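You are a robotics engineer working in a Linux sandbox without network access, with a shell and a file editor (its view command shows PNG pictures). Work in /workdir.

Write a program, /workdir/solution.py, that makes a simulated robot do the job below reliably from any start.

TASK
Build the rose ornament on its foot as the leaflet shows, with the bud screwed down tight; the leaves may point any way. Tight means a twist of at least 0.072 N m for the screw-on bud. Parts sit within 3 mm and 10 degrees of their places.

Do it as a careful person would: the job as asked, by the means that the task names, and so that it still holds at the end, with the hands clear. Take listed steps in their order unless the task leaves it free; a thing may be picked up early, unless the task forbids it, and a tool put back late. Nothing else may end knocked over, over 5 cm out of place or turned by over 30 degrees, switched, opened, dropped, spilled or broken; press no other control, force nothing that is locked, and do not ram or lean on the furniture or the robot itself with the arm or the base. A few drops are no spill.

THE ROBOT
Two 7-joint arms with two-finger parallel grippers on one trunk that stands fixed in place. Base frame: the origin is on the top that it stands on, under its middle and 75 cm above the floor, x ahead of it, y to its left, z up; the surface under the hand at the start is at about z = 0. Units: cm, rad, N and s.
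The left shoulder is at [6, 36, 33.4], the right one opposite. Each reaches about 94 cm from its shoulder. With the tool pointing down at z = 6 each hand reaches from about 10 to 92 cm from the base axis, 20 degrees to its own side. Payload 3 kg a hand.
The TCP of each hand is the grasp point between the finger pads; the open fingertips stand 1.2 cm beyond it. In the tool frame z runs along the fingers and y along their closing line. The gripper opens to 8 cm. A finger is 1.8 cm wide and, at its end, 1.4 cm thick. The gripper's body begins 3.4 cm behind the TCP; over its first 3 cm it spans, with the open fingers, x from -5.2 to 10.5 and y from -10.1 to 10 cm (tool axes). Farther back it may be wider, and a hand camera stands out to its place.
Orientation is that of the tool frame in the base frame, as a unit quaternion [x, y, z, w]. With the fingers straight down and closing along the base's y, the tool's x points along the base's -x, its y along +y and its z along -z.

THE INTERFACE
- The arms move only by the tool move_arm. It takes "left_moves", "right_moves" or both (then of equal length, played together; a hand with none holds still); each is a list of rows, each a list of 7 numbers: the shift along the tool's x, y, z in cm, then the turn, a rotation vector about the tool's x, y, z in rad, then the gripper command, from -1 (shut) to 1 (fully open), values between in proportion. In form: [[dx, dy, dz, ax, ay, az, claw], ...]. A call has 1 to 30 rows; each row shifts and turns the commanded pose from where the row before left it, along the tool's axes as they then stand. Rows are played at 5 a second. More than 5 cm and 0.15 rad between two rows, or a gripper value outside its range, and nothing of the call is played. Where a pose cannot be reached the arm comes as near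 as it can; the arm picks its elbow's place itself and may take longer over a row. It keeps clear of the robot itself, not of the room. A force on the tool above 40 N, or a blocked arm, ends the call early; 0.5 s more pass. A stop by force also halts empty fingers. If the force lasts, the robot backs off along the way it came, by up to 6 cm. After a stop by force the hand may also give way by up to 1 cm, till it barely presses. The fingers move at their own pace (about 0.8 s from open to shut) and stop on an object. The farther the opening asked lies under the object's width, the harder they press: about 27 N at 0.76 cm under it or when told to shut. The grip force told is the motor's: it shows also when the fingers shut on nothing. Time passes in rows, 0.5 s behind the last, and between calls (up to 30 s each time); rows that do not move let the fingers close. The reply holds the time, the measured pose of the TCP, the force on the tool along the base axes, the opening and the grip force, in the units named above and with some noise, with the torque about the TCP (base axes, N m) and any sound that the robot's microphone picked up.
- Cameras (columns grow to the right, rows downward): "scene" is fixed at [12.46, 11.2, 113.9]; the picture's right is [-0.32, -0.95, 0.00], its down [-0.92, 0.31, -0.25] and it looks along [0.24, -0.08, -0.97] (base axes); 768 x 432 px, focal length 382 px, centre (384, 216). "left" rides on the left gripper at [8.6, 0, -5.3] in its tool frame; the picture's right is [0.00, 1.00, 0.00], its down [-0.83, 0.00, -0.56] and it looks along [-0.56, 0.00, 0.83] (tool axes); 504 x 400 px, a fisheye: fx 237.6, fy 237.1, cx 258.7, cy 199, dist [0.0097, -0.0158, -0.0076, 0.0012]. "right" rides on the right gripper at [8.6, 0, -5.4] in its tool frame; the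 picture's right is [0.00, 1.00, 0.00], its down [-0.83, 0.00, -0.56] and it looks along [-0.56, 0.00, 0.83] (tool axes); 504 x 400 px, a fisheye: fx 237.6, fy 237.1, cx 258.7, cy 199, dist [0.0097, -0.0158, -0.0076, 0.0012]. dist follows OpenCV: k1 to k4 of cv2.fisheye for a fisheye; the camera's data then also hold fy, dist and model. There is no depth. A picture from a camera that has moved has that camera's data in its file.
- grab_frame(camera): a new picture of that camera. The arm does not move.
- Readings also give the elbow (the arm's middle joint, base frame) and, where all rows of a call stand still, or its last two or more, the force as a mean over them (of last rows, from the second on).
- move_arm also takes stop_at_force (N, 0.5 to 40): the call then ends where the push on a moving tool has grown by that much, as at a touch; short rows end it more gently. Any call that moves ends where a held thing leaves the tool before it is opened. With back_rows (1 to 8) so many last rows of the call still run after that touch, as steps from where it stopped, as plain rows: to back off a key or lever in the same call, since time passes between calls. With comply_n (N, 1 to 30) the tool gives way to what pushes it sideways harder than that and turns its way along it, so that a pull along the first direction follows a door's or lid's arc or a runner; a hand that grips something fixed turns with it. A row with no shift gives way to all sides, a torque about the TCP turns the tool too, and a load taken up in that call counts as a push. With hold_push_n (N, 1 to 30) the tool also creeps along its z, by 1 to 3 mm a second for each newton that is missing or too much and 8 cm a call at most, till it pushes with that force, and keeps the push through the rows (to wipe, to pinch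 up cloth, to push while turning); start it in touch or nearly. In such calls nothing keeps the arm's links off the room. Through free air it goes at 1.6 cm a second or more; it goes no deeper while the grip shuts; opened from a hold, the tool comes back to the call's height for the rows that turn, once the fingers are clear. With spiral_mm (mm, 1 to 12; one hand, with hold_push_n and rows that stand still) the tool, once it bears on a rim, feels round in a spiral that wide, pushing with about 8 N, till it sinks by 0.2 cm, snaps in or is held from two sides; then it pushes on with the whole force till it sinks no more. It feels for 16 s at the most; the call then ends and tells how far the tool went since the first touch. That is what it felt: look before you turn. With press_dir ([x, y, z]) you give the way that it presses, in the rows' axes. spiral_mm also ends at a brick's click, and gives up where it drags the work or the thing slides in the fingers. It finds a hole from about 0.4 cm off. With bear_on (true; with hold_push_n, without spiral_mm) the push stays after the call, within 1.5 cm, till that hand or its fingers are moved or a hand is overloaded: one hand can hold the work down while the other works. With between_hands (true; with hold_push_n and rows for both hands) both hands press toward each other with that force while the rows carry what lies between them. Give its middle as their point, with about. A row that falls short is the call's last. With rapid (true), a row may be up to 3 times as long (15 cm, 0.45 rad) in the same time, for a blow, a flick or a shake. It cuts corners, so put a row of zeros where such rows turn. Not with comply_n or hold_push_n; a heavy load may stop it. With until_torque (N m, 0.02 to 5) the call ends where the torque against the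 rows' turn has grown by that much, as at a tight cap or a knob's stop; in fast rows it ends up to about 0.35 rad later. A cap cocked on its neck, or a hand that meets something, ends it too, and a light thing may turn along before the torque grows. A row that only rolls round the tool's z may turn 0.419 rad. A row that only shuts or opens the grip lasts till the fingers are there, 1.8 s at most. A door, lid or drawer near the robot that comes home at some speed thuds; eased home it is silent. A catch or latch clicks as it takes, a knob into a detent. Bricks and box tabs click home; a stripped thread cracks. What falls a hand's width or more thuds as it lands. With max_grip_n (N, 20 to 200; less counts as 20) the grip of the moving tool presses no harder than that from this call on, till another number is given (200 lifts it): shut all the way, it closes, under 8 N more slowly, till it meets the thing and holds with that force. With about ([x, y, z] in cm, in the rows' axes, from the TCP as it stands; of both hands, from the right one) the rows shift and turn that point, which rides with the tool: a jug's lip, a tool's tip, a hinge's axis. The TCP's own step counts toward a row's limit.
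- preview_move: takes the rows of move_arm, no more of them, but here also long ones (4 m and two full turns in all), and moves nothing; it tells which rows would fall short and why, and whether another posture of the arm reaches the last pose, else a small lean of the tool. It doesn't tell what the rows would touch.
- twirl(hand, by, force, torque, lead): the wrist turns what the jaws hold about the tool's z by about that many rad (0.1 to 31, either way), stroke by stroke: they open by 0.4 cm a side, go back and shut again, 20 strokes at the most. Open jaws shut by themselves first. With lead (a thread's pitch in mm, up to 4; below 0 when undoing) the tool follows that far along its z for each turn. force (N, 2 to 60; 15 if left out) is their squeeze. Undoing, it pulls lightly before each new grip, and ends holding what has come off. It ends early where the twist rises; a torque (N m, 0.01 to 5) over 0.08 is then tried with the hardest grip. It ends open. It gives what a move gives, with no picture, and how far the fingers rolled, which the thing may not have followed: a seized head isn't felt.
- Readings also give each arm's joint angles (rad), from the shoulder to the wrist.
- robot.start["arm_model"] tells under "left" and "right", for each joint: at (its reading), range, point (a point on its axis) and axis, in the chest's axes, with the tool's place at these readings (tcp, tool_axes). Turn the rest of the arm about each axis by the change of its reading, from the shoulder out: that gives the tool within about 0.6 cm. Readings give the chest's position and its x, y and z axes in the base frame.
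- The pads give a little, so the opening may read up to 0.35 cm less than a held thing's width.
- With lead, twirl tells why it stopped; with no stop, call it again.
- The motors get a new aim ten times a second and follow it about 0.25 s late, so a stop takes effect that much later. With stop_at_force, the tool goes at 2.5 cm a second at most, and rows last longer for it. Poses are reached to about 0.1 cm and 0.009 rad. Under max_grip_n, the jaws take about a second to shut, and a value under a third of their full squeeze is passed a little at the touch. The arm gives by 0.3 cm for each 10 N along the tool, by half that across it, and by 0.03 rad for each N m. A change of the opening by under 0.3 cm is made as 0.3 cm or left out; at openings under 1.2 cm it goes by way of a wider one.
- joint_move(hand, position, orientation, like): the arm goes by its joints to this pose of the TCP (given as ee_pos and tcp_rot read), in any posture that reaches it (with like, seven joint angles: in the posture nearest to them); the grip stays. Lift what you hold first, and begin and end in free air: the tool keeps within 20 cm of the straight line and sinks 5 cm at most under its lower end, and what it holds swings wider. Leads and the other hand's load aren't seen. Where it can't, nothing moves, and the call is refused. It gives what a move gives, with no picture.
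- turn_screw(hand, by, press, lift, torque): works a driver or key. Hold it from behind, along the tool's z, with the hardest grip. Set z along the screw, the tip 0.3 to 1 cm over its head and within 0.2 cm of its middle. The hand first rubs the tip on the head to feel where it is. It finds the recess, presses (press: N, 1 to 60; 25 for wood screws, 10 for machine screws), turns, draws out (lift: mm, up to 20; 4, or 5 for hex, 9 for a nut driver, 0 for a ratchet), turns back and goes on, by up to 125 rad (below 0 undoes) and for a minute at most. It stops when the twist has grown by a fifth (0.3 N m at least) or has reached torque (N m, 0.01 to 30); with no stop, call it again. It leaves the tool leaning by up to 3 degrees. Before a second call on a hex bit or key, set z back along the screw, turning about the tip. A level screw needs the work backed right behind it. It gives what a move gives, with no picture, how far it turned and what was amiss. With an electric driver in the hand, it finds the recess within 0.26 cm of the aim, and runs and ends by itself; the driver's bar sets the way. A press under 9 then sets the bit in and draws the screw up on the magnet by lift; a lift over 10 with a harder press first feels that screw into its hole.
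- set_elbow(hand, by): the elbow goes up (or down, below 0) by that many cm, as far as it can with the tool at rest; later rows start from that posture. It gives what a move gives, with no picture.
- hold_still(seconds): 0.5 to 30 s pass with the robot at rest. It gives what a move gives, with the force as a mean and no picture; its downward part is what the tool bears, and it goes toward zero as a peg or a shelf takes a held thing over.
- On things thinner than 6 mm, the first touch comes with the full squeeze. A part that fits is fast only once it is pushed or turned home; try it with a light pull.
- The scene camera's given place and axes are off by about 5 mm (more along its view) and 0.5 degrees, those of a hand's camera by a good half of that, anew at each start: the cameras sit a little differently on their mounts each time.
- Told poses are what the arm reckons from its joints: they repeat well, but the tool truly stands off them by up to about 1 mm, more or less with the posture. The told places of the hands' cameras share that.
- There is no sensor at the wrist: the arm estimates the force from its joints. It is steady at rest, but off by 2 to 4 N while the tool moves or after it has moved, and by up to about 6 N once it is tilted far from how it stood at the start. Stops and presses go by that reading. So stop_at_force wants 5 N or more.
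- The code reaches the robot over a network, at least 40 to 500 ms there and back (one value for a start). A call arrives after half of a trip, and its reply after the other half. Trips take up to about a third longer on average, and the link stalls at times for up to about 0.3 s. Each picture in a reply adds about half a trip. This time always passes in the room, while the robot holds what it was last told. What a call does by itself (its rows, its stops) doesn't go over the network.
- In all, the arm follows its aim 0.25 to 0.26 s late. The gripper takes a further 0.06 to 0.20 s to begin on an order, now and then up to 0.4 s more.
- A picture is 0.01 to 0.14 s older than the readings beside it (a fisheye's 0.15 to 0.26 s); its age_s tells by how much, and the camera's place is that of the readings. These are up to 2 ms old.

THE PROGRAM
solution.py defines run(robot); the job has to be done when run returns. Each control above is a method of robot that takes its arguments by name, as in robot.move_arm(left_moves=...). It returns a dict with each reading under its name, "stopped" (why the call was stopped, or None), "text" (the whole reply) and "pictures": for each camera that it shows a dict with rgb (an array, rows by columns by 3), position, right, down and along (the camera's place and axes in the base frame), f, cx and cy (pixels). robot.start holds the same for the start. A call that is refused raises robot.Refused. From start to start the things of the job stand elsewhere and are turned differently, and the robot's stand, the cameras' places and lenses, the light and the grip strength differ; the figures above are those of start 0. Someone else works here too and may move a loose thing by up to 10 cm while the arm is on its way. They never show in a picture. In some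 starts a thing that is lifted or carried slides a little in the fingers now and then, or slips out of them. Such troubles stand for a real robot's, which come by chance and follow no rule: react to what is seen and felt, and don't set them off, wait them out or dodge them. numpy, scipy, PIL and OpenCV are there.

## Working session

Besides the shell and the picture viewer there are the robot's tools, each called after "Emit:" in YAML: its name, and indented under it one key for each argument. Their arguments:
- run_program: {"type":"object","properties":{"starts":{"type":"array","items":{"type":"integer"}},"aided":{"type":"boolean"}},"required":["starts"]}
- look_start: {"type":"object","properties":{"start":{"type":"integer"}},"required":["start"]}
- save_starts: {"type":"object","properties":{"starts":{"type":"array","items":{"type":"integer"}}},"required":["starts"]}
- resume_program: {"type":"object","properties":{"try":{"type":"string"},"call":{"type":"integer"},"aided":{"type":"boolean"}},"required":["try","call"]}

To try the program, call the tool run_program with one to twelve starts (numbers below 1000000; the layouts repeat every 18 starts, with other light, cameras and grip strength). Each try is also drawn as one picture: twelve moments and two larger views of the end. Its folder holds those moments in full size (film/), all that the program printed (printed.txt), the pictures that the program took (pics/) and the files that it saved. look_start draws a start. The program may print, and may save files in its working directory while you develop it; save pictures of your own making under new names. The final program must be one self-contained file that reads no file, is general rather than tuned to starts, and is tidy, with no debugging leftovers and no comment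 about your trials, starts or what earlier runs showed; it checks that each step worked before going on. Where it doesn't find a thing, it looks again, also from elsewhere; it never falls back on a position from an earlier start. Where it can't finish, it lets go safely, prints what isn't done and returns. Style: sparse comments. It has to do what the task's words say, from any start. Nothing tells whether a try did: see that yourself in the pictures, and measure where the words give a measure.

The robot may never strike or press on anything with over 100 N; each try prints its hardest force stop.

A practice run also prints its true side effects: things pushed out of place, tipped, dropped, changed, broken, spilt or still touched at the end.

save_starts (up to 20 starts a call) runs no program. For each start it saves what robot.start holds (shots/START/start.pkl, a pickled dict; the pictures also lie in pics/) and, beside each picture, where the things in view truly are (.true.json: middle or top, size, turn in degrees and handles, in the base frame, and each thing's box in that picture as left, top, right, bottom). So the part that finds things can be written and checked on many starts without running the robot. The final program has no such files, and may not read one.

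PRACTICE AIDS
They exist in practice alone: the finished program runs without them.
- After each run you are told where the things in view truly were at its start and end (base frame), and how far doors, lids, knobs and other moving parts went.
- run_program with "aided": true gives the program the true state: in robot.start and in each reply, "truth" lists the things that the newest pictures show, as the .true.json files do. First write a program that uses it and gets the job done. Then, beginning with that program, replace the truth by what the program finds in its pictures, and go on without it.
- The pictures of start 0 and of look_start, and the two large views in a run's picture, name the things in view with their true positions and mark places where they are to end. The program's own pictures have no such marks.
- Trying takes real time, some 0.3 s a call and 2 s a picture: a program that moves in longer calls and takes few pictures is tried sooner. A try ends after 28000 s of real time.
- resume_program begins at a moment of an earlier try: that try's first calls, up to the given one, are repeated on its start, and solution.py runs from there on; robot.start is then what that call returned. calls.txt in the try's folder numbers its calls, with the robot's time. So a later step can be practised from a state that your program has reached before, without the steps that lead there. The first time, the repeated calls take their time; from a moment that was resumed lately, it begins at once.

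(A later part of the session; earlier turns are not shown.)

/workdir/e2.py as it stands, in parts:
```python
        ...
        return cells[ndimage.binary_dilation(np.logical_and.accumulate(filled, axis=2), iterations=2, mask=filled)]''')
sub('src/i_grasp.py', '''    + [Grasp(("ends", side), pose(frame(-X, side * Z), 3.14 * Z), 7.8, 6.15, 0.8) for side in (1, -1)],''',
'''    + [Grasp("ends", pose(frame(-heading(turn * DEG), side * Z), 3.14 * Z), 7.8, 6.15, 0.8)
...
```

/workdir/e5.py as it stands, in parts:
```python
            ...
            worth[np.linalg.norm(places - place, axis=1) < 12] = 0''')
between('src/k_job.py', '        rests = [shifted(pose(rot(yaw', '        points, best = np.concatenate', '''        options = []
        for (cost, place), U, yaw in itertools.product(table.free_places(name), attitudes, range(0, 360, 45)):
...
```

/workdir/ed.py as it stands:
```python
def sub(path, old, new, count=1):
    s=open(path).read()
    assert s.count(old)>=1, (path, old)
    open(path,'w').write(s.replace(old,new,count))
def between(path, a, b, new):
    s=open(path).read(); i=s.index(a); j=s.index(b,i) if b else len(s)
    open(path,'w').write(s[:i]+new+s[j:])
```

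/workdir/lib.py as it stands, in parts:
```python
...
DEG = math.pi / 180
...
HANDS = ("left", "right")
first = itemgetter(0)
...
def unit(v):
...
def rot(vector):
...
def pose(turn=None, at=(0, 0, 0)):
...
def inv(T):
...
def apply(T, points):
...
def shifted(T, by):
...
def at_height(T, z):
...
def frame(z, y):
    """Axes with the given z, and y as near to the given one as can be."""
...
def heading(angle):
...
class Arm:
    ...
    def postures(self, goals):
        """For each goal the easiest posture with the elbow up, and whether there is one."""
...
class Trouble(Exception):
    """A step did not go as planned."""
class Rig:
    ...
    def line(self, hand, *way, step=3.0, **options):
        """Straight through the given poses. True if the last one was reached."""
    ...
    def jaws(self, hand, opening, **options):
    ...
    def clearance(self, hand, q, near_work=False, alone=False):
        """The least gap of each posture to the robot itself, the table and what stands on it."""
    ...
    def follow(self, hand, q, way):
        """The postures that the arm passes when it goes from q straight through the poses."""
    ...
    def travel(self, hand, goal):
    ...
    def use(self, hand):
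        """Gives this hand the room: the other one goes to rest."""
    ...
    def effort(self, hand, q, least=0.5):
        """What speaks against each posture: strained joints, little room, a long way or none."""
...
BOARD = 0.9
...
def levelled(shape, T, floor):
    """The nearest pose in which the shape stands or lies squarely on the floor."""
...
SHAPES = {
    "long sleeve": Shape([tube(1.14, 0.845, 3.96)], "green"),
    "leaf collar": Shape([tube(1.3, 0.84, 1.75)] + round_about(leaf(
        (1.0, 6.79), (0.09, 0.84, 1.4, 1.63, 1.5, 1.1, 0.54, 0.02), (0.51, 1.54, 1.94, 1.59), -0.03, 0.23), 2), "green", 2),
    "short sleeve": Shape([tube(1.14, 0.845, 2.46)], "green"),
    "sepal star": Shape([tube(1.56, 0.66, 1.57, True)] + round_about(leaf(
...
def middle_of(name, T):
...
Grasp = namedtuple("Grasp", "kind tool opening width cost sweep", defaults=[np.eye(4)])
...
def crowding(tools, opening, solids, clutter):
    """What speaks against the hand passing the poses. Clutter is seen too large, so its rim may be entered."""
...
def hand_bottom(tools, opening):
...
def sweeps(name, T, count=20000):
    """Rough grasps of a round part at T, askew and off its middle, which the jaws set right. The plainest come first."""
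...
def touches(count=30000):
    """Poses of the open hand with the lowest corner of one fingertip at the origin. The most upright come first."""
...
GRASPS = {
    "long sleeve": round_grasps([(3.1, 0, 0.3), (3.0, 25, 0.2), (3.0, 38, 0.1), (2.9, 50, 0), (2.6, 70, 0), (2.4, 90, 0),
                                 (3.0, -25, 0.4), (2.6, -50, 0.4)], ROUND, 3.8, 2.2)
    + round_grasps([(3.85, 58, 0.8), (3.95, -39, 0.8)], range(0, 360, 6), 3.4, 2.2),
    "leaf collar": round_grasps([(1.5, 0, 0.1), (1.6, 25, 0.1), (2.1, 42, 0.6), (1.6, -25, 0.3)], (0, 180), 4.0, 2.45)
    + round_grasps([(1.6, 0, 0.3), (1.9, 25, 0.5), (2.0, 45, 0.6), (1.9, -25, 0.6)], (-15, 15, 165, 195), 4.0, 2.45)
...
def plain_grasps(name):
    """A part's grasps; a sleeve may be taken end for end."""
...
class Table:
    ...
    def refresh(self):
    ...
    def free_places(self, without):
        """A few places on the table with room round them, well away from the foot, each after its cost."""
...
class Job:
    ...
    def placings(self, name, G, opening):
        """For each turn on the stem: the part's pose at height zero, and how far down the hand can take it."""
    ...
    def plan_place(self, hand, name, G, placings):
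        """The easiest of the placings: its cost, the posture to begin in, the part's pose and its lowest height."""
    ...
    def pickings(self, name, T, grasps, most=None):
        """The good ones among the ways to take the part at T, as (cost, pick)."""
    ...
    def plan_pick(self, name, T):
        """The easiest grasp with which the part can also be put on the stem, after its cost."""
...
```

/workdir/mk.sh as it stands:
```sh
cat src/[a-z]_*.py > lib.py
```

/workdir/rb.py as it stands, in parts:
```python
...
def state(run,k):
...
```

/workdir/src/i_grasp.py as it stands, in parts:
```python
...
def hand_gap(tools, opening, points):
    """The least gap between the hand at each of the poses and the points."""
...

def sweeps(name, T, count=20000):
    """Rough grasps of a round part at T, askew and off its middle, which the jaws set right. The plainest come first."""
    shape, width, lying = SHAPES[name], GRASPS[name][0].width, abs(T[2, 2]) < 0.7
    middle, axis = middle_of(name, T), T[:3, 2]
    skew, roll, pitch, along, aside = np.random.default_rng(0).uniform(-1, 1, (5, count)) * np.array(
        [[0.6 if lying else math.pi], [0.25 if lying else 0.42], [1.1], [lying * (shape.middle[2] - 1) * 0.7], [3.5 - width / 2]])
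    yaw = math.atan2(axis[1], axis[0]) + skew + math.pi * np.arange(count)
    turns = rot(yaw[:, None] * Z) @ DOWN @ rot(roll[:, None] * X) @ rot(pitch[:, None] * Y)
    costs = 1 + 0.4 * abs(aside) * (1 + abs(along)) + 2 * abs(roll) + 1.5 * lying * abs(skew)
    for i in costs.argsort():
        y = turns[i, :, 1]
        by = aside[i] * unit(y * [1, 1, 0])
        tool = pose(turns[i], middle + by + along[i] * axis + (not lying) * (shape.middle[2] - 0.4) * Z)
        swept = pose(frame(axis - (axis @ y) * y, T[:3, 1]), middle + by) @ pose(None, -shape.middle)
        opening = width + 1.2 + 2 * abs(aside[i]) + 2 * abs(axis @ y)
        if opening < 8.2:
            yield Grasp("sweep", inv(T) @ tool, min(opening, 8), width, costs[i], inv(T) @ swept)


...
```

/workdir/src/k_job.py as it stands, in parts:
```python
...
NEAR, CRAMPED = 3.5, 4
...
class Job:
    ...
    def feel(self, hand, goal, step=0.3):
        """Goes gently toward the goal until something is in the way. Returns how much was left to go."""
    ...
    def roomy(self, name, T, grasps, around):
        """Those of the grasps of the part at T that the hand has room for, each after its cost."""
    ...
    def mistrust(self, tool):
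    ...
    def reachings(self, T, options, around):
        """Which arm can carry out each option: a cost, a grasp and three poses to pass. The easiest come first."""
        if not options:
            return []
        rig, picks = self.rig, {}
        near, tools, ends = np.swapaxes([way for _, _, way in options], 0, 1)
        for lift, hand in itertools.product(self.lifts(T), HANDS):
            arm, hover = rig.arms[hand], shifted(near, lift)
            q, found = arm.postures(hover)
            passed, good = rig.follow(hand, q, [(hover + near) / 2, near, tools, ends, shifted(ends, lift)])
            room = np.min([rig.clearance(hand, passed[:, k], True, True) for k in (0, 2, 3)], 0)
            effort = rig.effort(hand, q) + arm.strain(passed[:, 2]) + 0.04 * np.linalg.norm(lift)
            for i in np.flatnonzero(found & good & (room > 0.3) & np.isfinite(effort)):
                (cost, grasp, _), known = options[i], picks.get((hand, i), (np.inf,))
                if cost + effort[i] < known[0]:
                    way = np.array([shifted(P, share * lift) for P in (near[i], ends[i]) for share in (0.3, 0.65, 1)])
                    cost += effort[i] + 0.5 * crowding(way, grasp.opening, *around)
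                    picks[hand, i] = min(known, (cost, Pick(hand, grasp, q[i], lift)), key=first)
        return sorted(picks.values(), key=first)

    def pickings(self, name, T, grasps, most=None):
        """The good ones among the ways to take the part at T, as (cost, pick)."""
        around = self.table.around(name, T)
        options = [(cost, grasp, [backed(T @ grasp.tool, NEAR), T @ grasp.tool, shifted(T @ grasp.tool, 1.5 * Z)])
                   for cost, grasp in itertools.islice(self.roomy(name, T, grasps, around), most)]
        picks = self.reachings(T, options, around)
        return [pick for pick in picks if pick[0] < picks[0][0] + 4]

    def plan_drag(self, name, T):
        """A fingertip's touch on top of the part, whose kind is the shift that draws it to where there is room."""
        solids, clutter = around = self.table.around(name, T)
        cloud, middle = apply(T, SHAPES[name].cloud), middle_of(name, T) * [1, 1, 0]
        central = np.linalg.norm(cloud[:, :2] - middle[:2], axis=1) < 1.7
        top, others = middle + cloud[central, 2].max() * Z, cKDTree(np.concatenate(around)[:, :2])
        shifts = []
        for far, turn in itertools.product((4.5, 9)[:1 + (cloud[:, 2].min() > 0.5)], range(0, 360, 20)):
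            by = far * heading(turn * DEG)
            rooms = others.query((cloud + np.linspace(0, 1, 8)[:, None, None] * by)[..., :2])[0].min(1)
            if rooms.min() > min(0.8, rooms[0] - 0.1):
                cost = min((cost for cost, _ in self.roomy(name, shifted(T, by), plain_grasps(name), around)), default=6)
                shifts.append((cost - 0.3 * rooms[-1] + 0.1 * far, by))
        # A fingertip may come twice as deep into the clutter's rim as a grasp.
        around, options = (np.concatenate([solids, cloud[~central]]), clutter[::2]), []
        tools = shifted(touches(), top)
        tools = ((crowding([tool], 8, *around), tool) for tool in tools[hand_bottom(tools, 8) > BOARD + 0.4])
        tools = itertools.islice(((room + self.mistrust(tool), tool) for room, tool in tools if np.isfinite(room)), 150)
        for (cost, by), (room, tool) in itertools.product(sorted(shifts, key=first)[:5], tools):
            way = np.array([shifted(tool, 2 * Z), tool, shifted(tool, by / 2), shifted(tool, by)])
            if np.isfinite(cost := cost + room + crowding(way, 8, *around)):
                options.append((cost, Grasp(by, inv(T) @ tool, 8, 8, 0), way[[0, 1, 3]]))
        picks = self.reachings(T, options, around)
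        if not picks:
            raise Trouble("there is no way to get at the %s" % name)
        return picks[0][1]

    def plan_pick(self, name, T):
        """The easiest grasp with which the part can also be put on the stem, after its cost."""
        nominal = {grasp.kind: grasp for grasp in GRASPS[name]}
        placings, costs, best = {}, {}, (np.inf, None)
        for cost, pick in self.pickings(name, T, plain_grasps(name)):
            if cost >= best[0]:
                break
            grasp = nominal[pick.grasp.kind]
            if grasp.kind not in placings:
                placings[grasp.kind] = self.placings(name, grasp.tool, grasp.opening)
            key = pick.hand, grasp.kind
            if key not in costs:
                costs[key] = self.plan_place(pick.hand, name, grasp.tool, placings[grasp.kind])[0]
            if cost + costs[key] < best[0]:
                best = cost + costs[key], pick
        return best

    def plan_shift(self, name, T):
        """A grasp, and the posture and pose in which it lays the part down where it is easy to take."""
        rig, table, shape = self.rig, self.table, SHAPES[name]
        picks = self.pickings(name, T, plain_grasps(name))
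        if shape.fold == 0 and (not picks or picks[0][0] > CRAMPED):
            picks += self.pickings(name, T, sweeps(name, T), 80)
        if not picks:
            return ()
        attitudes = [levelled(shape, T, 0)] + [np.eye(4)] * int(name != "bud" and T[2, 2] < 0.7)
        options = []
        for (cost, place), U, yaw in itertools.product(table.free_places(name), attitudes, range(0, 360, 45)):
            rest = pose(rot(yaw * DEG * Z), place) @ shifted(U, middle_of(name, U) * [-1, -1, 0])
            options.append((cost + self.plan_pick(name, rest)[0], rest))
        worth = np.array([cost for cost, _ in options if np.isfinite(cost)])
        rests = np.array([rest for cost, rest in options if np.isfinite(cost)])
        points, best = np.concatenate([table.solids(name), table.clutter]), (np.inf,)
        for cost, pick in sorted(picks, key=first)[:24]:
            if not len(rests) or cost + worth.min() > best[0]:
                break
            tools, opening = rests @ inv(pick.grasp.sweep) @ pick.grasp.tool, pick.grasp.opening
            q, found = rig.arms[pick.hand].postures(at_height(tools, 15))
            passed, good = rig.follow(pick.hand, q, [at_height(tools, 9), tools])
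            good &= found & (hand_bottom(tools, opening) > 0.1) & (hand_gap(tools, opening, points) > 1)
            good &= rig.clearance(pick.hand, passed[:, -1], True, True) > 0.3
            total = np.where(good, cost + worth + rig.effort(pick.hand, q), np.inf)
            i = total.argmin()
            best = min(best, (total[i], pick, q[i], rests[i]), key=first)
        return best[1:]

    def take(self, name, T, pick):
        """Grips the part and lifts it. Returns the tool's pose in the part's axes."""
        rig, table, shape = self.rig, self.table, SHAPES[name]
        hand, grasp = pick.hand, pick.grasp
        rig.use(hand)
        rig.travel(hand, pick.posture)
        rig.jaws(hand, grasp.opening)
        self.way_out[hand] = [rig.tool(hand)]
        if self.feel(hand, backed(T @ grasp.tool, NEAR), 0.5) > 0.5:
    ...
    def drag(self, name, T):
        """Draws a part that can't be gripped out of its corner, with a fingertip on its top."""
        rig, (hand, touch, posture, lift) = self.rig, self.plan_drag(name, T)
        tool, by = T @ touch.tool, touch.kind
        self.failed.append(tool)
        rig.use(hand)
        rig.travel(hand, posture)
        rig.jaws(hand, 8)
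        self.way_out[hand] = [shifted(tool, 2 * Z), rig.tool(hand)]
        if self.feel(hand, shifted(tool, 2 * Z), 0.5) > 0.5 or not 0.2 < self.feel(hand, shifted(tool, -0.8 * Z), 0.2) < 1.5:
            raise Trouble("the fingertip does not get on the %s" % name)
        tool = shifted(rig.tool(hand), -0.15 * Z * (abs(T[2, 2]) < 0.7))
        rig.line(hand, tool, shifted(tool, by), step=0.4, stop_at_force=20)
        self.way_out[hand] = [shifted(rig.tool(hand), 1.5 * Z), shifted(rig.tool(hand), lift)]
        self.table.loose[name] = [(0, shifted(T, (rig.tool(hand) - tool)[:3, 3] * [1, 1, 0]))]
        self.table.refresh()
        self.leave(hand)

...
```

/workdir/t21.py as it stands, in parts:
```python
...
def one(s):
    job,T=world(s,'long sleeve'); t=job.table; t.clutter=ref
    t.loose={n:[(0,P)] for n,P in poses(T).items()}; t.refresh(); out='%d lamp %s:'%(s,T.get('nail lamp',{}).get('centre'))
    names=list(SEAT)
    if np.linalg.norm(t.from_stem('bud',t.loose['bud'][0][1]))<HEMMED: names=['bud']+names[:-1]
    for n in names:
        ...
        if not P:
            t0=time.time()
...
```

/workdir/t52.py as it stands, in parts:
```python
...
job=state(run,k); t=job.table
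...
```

```bash
cd /workdir; python3 t52.py 031_start82 2 110 ; python3 t52.py 031_start87 2 94; python3 dv.py 031_start87 v68 v69 v84; cp m0.png m1.png;  python3 t52.py 031_start87 2 94 >/dev/null
```

```text
best_rest<inspect<add bud 0.8845119992570714
[ 23.91 -42.48   2.27] [ 0.39 -0.92 -0.06] 0.626806967090717
plain roomy 0 picks 0 []
sweeps roomy 1 picks 0 []
[(np.float64(1.1345240533224077), array([44., 30.,  0.], dtype=float32)), (np.float64(1.5974375817683946), array([ 44., -24.,   0.], dtype=float32)), (np.float64(2.197224362268005), array([ 42., -44.,   0.], dtype=float32))]
()
best_rest<inspect<add bud 0.7781384503194088
[ 37.82 -37.96   1.81] [ 0.98  0.09 -0.18] -0.0005845848784993279
plain roomy 1 picks 0 []
sweeps roomy 80 picks 26 [(2.1, 'left', 'sweep'), (2.1, 'left', 'sweep'), (2.1, 'left', 'sweep'), (2.1, 'left', 'sweep')]
[(np.float64(1.050000000745058), array([44., 30.,  0.], dtype=float32)), (np.float64(1.25), array([ 42., -24.,   0.], dtype=float32)), (np.float64(1.8960567354549518), array([ 54., -24.,   0.], dtype=float32))]
()
```

View /workdir/m1.png

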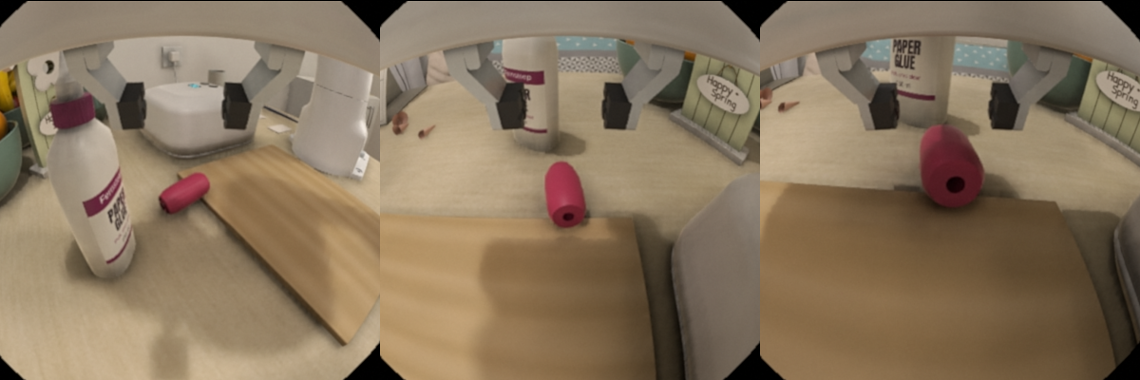

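```bash
cd /workdir; cat >> t52.py <<'E'
rest=levelled(SHAPES[name],T,0)
for c,p in job.pickings(name,T,sweeps(name,T),80)[:26:3]:
    U=T@p.grasp.tool
    print('%.1f'%c,p.hand,'z',U[:3,2],'bottom now %.2f at rest %.2f'%(hand_bottom(U,p.grasp.opening),hand_bottom(rest@inv(p.grasp.sweep)@p.grasp.tool,p.grasp.opening)), p.grasp.opening)
E
python3 t52.py 031_start87 2 94 | tail -9
```

```text
2.1 left z [ 0.2   0.02 -0.98] bottom now 0.43 at rest 0.13 5.459457148471882
2.1 left z [ 0.17 -0.01 -0.99] bottom now 0.46 at rest 0.12 5.346014581656497
2.2 left z [ 0.29 -0.04 -0.96] bottom now 0.30 at rest 0.11 4.468293887315515
2.7 left z [ 0.06 -0.01 -1.  ] bottom now 0.43 at rest 0.06 4.826258801409605
3.1 left z [ 0.21  0.05 -0.98] bottom now 0.30 at rest 0.11 4.698176823365053
3.7 left z [-0.01 -0.08 -1.  ] bottom now 0.36 at rest 0.02 4.924691844265115
3.9 left z [ 0.11 -0.01 -0.99] bottom now 0.62 at rest 0.08 4.695655891835281
4.4 left z [ 0.45 -0.02 -0.89] bottom now 0.30 at rest -0.89 4.639680530275712
5.1 left z [ 0.44 -0.03 -0.9 ] bottom now 0.30 at rest -0.90 5.305972173717202
```

```bash
cd /workdir; cat >> t52.py <<'E'
U=rest
for (cost,place),yaw in itertools.product(t.free_places(name)[:2],range(0,360,90)):
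    R=pose(rot(yaw*DEG*Z),place)@shifted(U,middle_of(name,U)*[-1,-1,0])
    print(place,yaw,job.plan_pick(name,R)[0],len(job.pickings(name,R,plain_grasps(name))))
P=job.pickings(name,T,plain_grasps(name)); print(P)
E
python3 t52.py 031_start87 2 94 | tail -9;
```

```text
[44. 30.  0.] 0 inf 4
[44. 30.  0.] 90 inf 6
[44. 30.  0.] 180 1.2125658907035188 6
[44. 30.  0.] 270 inf 6
[ 42. -24.   0.] 0 inf 11
[ 42. -24.   0.] 90 inf 12
[ 42. -24.   0.] 180 1.1383003490966952 13
[ 42. -24.   0.] 270 inf 12
[]
```

```bash
cd /workdir; cat > t53.py <<'E'
from rb import *
job=state('031_start87',2); t=job.table; name='bud'; print(t.foot[:3,3],list(t.built))
for g in {g.kind:g for g in GRASPS[name]}.values():
    P=job.placings(name,g.tool,g.opening)
    print(g.kind,len(P[0]),[round(float(job.plan_place(h,name,g.tool,P)[0]),1) for h in HANDS])
t.loose.pop('bud',0); t.refresh()
for yaw in range(0,360,45):
    R=pose(frame(heading(yaw*DEG),np.cross(heading(yaw*DEG),Z))); R=shifted(R,np.array([44,30,1.62])-middle_of(name,R))
    print(yaw,[(round(float(c),1),p.hand[0],p.grasp.kind) for c,p in job.pickings(name,R,plain_grasps(name))], job.plan_pick(name,R)[0])
E
python3 t53.py
```

```text
[28.44 -4.9   0.  ] ['long sleeve', 'leaf collar', 'short sleeve', 'sepal star', 'large cup', 'medium cup', 'small cup']
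(4.6, 0) 18 [0.2, 0.2]
(4.6, 25) 18 [0.1, 0.2]
(4.2, 50) 18 [0.1, 0.2]
(4.2, 60) 18 [0.2, 0.2]
(4.5, 70) 18 [0.2, 0.2]
(4.6, -25) 18 [0.2, 0.2]
(4.6, -45) 18 [0.2, 0.2]
(3.2, 90) 0 [inf, inf]
(3.2, -90) 0 [inf, inf]
(3.2, -70) 0 [inf, inf]
(2.8, 110) 0 [inf, inf]
(2.4, 130) 0 [inf, inf]
ends 0 [inf, inf]
0 [(0.8, 'l', (3.2, -90)), (0.8, 'r', (3.2, -90)), (1.5, 'r', (2.8, 110)), (2.0, 'r', (2.4, 130))] inf
45 [(1.2, 'r', (2.8, 110)), (1.7, 'r', (2.4, 130)), (2.2, 'l', (2.4, 130)), (2.3, 'r', 'ends'), (3.1, 'l', 'ends'), (3.1, 'l', 'ends'), (3.4, 'l', (3.2, 90)), (3.4, 'l', (3.2, -90)), (3.4, 'l', 'ends'), (3.4, 'r', (3.2, -90)), (3.4, 'r', (3.2, 90)), (4.0, 'l', 'ends'), (4.0, 'r', 'ends'), (4.4, 'r', 'ends'), (5.1, 'r', 'ends')] inf
90 [(1.6, 'l', 'ends'), (1.6, 'r', 'ends'), (1.8, 'r', 'ends'), (2.0, 'r', 'ends'), (3.2, 'r', 'ends'), (4.9, 'l', 'ends')] inf
135 [(1.6, 'r', (3.2, -70)), (1.8, 'r', 'ends'), (1.8, 'r', 'ends'), (2.3, 'l', (4.5, 70)), (2.4, 'l', (3.2, -70)), (2.5, 'l', (4.2, 60)), (2.5, 'l', 'ends'), (3.0, 'l', (3.2, 90)), (3.1, 'r', (3.2, -90)), (3.1, 'l', (4.6, -45)), (3.1, 'r', 'ends'), (3.5, 'r', (3.2, 90)), (3.9, 'r', (4.5, 70)), (4.0, 'l', 'ends'), (4.0, 'l', 'ends'), (4.1, 'r', 'ends'), (4.1, 'r', 'ends')] 2.5189929073801625
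180 [(0.8, 'l', (3.2, 90)), (0.8, 'r', (3.2, 90)), (1.1, 'r', (4.5, 70)), (1.4, 'r', (4.2, 60)), (1.6, 'r', (3.2, -70)), (3.1, 'r', (4.6, -45))] 1.3015718813127963
225 [(1.0, 'r', (4.5, 70)), (1.0, 'r', (4.2, 60)), (1.2, 'r', (3.2, -70)), (2.1, 'r', (4.6, -45)), (2.1, 'l', (4.6, -45)), (2.3, 'r', 'ends'), (3.0, 'l', (3.2, -90)), (3.0, 'l', (3.2, 90)), (3.1, 'r', (3.2, 90)), (3.1, 'r', (3.2, -90)), (3.1, 'l', 'ends'), (3.2, 'l', 'ends'), (3.4, 'l', 'ends'), (4.0, 'l', 'ends'), (4.1, 'r', 'ends'), (4.5, 'r', 'ends')] 1.159672732244027
270 [(1.6, 'l', 'ends'), (1.6, 'r', 'ends'), (1.8, 'r', 'ends'), (2.0, 'r', 'ends'), (3.2, 'r', 'ends'), (4.9, 'l', 'ends')] inf
315 [(1.6, 'r', (2.8, 110)), (1.8, 'r', 'ends'), (1.8, 'r', 'ends'), (2.4, 'l', (2.8, 110)), (2.5, 'l', 'ends'), (3.0, 'l', (2.4, 130)), (3.1, 'r', 'ends'), (3.4, 'l', (3.2, -90)), (3.4, 'r', (3.2, 90)), (3.8, 'r', (3.2, -90)), (4.0, 'l', 'ends'), (4.0, 'l', 'ends'), (4.0, 'r', 'ends'), (4.0, 'r', 'ends')] inf
```

```bash
cd /workdir; python3 - <<'E'
from ed import *
between('src/k_job.py','    def plan_drag(','    def plan_pick(','''    def fingertips(self, point, around):
        """Poses of the open hand with a fingertip at the point, each after its cost."""
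        tools = shifted(touches(), point)
        for tool in tools[hand_bottom(tools, 8) > BOARD + 0.3]:
            if np.isfinite(cost := crowding([tool], 8, *around)):
                yield cost + self.mistrust(tool), tool

    def plan_drag(self, name, T):
        """A fingertip's place, behind a part that lies or on one that stands; its kind is the shift to where there is room."""
        solids, clutter = around = self.table.around(name, T)
        cloud, middle, lying = apply(T, SHAPES[name].cloud), middle_of(name, T) * [1, 1, 0], abs(T[2, 2]) < 0.7
        others, floor, shifts = cKDTree(np.concatenate(around)[:, :2]), cloud[:, 2].min(), []
        for far, turn in itertools.product((4.5, 9)[:1 + (floor > 0.5)], range(0, 360, 20)):
            by = far * heading(turn * DEG)
            rooms = others.query((cloud + np.linspace(0, 1, 8)[:, None, None] * by)[..., :2])[0].min(1)
            if rooms.min() > min(0.8, rooms[0] - 0.1):
                cost = min((cost for cost, _ in self.roomy(name, shifted(T, by), plain_grasps(name), around)), default=6)
                shifts.append((cost - 0.3 * rooms[-1] + 0.1 * far + 2 * lying * abs(unit(by) @ T[:3, 2]), by))
        # A fingertip may come twice as deep into the clutter's rim as a grasp.
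        around, options = (solids, clutter[::2]), []
        for cost, by in sorted(shifts, key=first)[:6]:
            if lying:
                ahead, aside = ((cloud - middle) @ way for way in (unit(by), np.cross(Z, unit(by))))
                point, spared = middle + (ahead[abs(aside) < 1.2].min() - 0.8) * unit(by) + (max(floor, 0.4) + 0.9) * Z, cloud
            else:
                central = np.linalg.norm(cloud[:, :2] - middle[:2], axis=1) < 1.7
                point, spared = middle + cloud[central, 2].max() * Z, cloud[~central]
            for room, tool in itertools.islice(self.fingertips(point, (np.concatenate([solids, spared]), around[1])), 150):
                way = np.array([shifted(tool, 3 * Z), tool, shifted(tool, by / 2), shifted(tool, by)])
                if np.isfinite(total := cost + room + crowding(way, 8, *around) + crowding(way[:1], 8, cloud, cloud[:0])):
                    options.append((total, Grasp(by, inv(T) @ tool, 8, 8, 0), way[[0, 1, 3]]))
        picks = self.reachings(T, options, around)
        if not picks:
            raise Trouble("there is no way to get at the %s" % name)
        return picks[0][1]

''')
between('src/k_job.py','''        """Draws a part that can't be gripped''','''        self.way_out[hand] = [shifted(rig.tool(hand), 1.5''','''        """Draws or pushes a part that can't be gripped out of its corner, with a fingertip."""
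        rig, (hand, touch, posture, lift) = self.rig, self.plan_drag(name, T)
        tool, by, standing = T @ touch.tool, touch.kind, abs(T[2, 2]) > 0.7
        self.failed.append(tool)
        rig.use(hand)
        rig.travel(hand, posture)
        rig.jaws(hand, 8)
        self.way_out[hand] = [shifted(tool, 3 * Z), rig.tool(hand)]
        if self.feel(hand, shifted(tool, 3 * Z), 0.5) > 0.5 or self.feel(hand, shifted(tool, -0.8 * standing * Z), 0.2) > 1.5:
            raise Trouble("the fingertip does not get to the %s" % name)
        tool = rig.tool(hand)
        rig.line(hand, shifted(tool, by), step=0.4, stop_at_force=15)
''')
sub('src/k_job.py','''shifted(rig.tool(hand), 1.5 * Z), shifted(rig.tool(hand), lift)]''','''shifted(rig.tool(hand), 3 * Z), shifted(rig.tool(hand), lift)]''')
between('src/k_job.py','''        nominal = {grasp.kind: grasp''','''    def plan_shift(''','''        placings, costs, best = {}, {}, (np.inf, None)
        for grasp in {grasp.kind: grasp for grasp in GRASPS[name]}.values():
            pass
''') if False else None
sub('src/k_job.py','''        return [pick for pick in picks if pick[0] < picks[0][0] + 4]
''','''        return picks
''')
sub('src/k_job.py','''        picks = self.reachings(T, options, around)
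        return picks

    def fingertips''','''        return self.reachings(T, options, around)

    def fingertips''')
E
grep -n "def plan_pick" -A16 src/k_job.py
```

```text
163:    def plan_pick(self, name, T):
164-        """The easiest grasp with which the part can also be put on the stem, after its cost."""
165-        nominal = {grasp.kind: grasp for grasp in GRASPS[name]}
166-        placings, costs, best = {}, {}, (np.inf, None)
167-        for cost, pick in self.pickings(name, T, plain_grasps(name)):
168-            if cost >= best[0]:
169-                break
170-            grasp = nominal[pick.grasp.kind]
171-            if grasp.kind not in placings:
172-                placings[grasp.kind] = self.placings(name, grasp.tool, grasp.opening)
173-            key = pick.hand, grasp.kind
174-            if key not in costs:
175-                costs[key] = self.plan_place(pick.hand, name, grasp.tool, placings[grasp.kind])[0]
176-            if cost + costs[key] < best[0]:
177-                best = cost + costs[key], pick
178-        return best
179-
```

```bash
cd /workdir; python3 - <<'E'
from ed import *
sub('src/k_job.py','''        for cost, pick in self.pickings(name, T, plain_grasps(name)):
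            if cost >= best[0]:
''','''        picks = self.pickings(name, T, plain_grasps(name))
        for cost, pick in picks:
            if cost >= min(best[0], picks[0][0] + CRAMPED):
''')
sub('src/k_job.py','''"""The good ones among the ways to take the part at T, as (cost, pick)."""''','''"""The ways to take the part at T, as (cost, pick); the easiest come first."""''')
between('src/k_job.py','''        options = []
        for (cost, place), U, yaw in''','''    def take(''','''        rests, worth = [], []
        for (cost, place), U, yaw in itertools.product(table.free_places(name), attitudes, range(0, 360, 45)):
            rests.append(pose(rot(yaw * DEG * Z), place) @ shifted(U, middle_of(name, U) * [-1, -1, 0]))
            worth.append(cost + min(10, self.plan_pick(name, rests[-1])[0]))
        points, best = np.concatenate([table.solids(name), table.clutter]), (np.inf,)
        for cost, pick in sorted(picks, key=first)[:24]:
            if cost + min(worth, default=np.inf) >= best[0]:
                break
            tools, opening = np.array(rests) @ inv(pick.grasp.sweep) @ pick.grasp.tool, pick.grasp.opening
            fall = np.maximum(0, 0.15 - hand_bottom(tools, opening))
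            q, found = rig.arms[pick.hand].postures(at_height(tools, 15))
            passed, good = rig.follow(pick.hand, q, [at_height(tools, 9), tools])
            good &= found & (fall < 0.6) & (hand_gap(tools, opening, points) > 1)
            good &= rig.clearance(pick.hand, passed[:, -1], True, True) > 0.3
            total = np.where(good, cost + np.array(worth) + 3 * fall + rig.effort(pick.hand, q), np.inf)
            i = total.argmin()
            best = min(best, (total[i], pick, q[i], shifted(rests[i], fall[i] * Z)), key=first)
        return best[1:]

''')
sub('src/i_grasp.py','count=20000','count=50000')
E
./mk.sh; sed -i '/^rest=levelled/,$d' t52.py; cat >> t52.py <<'E'
t0=time.time()
try:
    p=job.plan_drag(name,T); W=T@p.grasp.tool; print('drag',p.hand,'by',p.grasp.kind,'at',W[:3,3],'z',W[:3,2],'y',W[:3,1],'%.0fs'%(time.time()-t0))
except Trouble as e: print(e)
E
python3 t52.py 031_start82 2 110 & python3 t52.py 031_start87 2 94; wait
```

```text
best_rest<inspect<add bud 0.7781384503194088
[ 37.82 -37.96   1.81] [ 0.98  0.09 -0.18] -0.0005845848784993279
best_rest<inspect<add bud 0.8845119992570714
[ 23.91 -42.48   2.27] [ 0.39 -0.92 -0.06] 0.626806967090717
plain roomy 0 picks 0 []
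sweeps roomy 1 picks 0 []
[(np.float64(1.1345240533224077), array([44., 30.,  0.], dtype=float32)), (np.float64(1.5974375817683946), array([ 44., -24.,   0.], dtype=float32)), (np.float64(2.197224362268005), array([ 42., -44.,   0.], dtype=float32))]
()
drag left by [9. 0. 0.] at [ 23.85 -45.29   5.49] z [-0.15 -0.7  -0.69] y [ 0.62 -0.61  0.48] 89sTraceback (most recent call last):
  File "/workdir/t52.py", line 12, in <module>
    print(nm,'roomy',len(r),'picks',len(p),[(round(float(c),1),x.hand,x.grasp.kind) for c,x in p[:4]])
                                                                                        ^^^
ValueError: not enough values to unpack (expected 2, got 1)
```

```bash
cd /workdir; python3 - <<'E'
from ed import *
sub('src/k_job.py','''        return sorted(picks.values(), key=first)''','''        return sorted((pick for pick in picks.values() if np.isfinite(pick[0])), key=first)''')
E
./mk.sh; python3 t52.py 031_start87 2 94 & (sed -i 's/for n,P in poses(T).items()}; t.refresh/for n,P in poses(T).items()}; t.refresh/' t21.py; python3 t21.py 1 10 13 17); wait
```

```text
best_rest<inspect<add bud 0.7781384503194088
[ 37.82 -37.96   1.81] [ 0.98  0.09 -0.18] -0.0005845848784993279
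plain roomy 1 picks 0 []
sweeps roomy 80 picks 48 [(2.2, 'left', 'sweep'), (2.2, 'left', 'sweep'), (2.3, 'left', 'sweep'), (2.3, 'left', 'sweep')]
[(np.float64(1.050000000745058), array([44., 30.,  0.], dtype=float32)), (np.float64(1.25), array([ 42., -24.,   0.], dtype=float32)), (np.float64(1.8960567354549518), array([ 54., -24.,   0.], dtype=float32))]
('left', 'sweep')
drag left by [-0.78  4.43  0.  ] at [ 33.62 -42.55   3.71] z [ 0.   -0.45 -0.89] y [-0.92 -0.36  0.18] 38s
1 lamp [24.9, -56.4, 5.0]: | leaf collar 4.0(2) right (2.0, 45) | short sleeve NONE drag left by [4.5  7.79 0.  ] z [-0.5  -0.72 -0.48] y [ 0.1 -0.6  0.8] lift [ 8.34  3.38 10.1 ] 115s
10 lamp None: sepal star unseen | bud NONE sweep 6.7(42) left z [-0.09 -0.14 -0.99] op 7.8 28s
13 lamp None: | short sleeve 8.5(2) right (2.4, 58) sweep 7.2(100) right z [-0.49 -0.68 -0.55] op 5.0 35s sepal star unseen
17 lamp None: | bud NONE sweep 2.8(130) right z [-0.34 -0.71 -0.62] op 5.5 7s
```

```bash
cd /workdir; python3 - <<'E'
from ed import *
sub('src/k_job.py','''        around, options = (solids, clutter[::2]), []
''','''        around, options, tips = (solids, clutter[::2]), [], None
''')
sub('src/k_job.py','''            for room, tool in itertools.islice(self.fingertips(point, (np.concatenate([solids, spared]), around[1])), 150):
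''','''            if lying or tips is None:
                tips = list(itertools.islice(self.fingertips(point, (np.concatenate([solids, spared]), around[1])), 150))
            for room, tool in tips:
''')
E
./mk.sh; cat lib.py x_dev.py > solution.py; python3 -m pyflakes lib.py 2>/dev/null; python3 -c "import solution"
```

```text
(no output)
```

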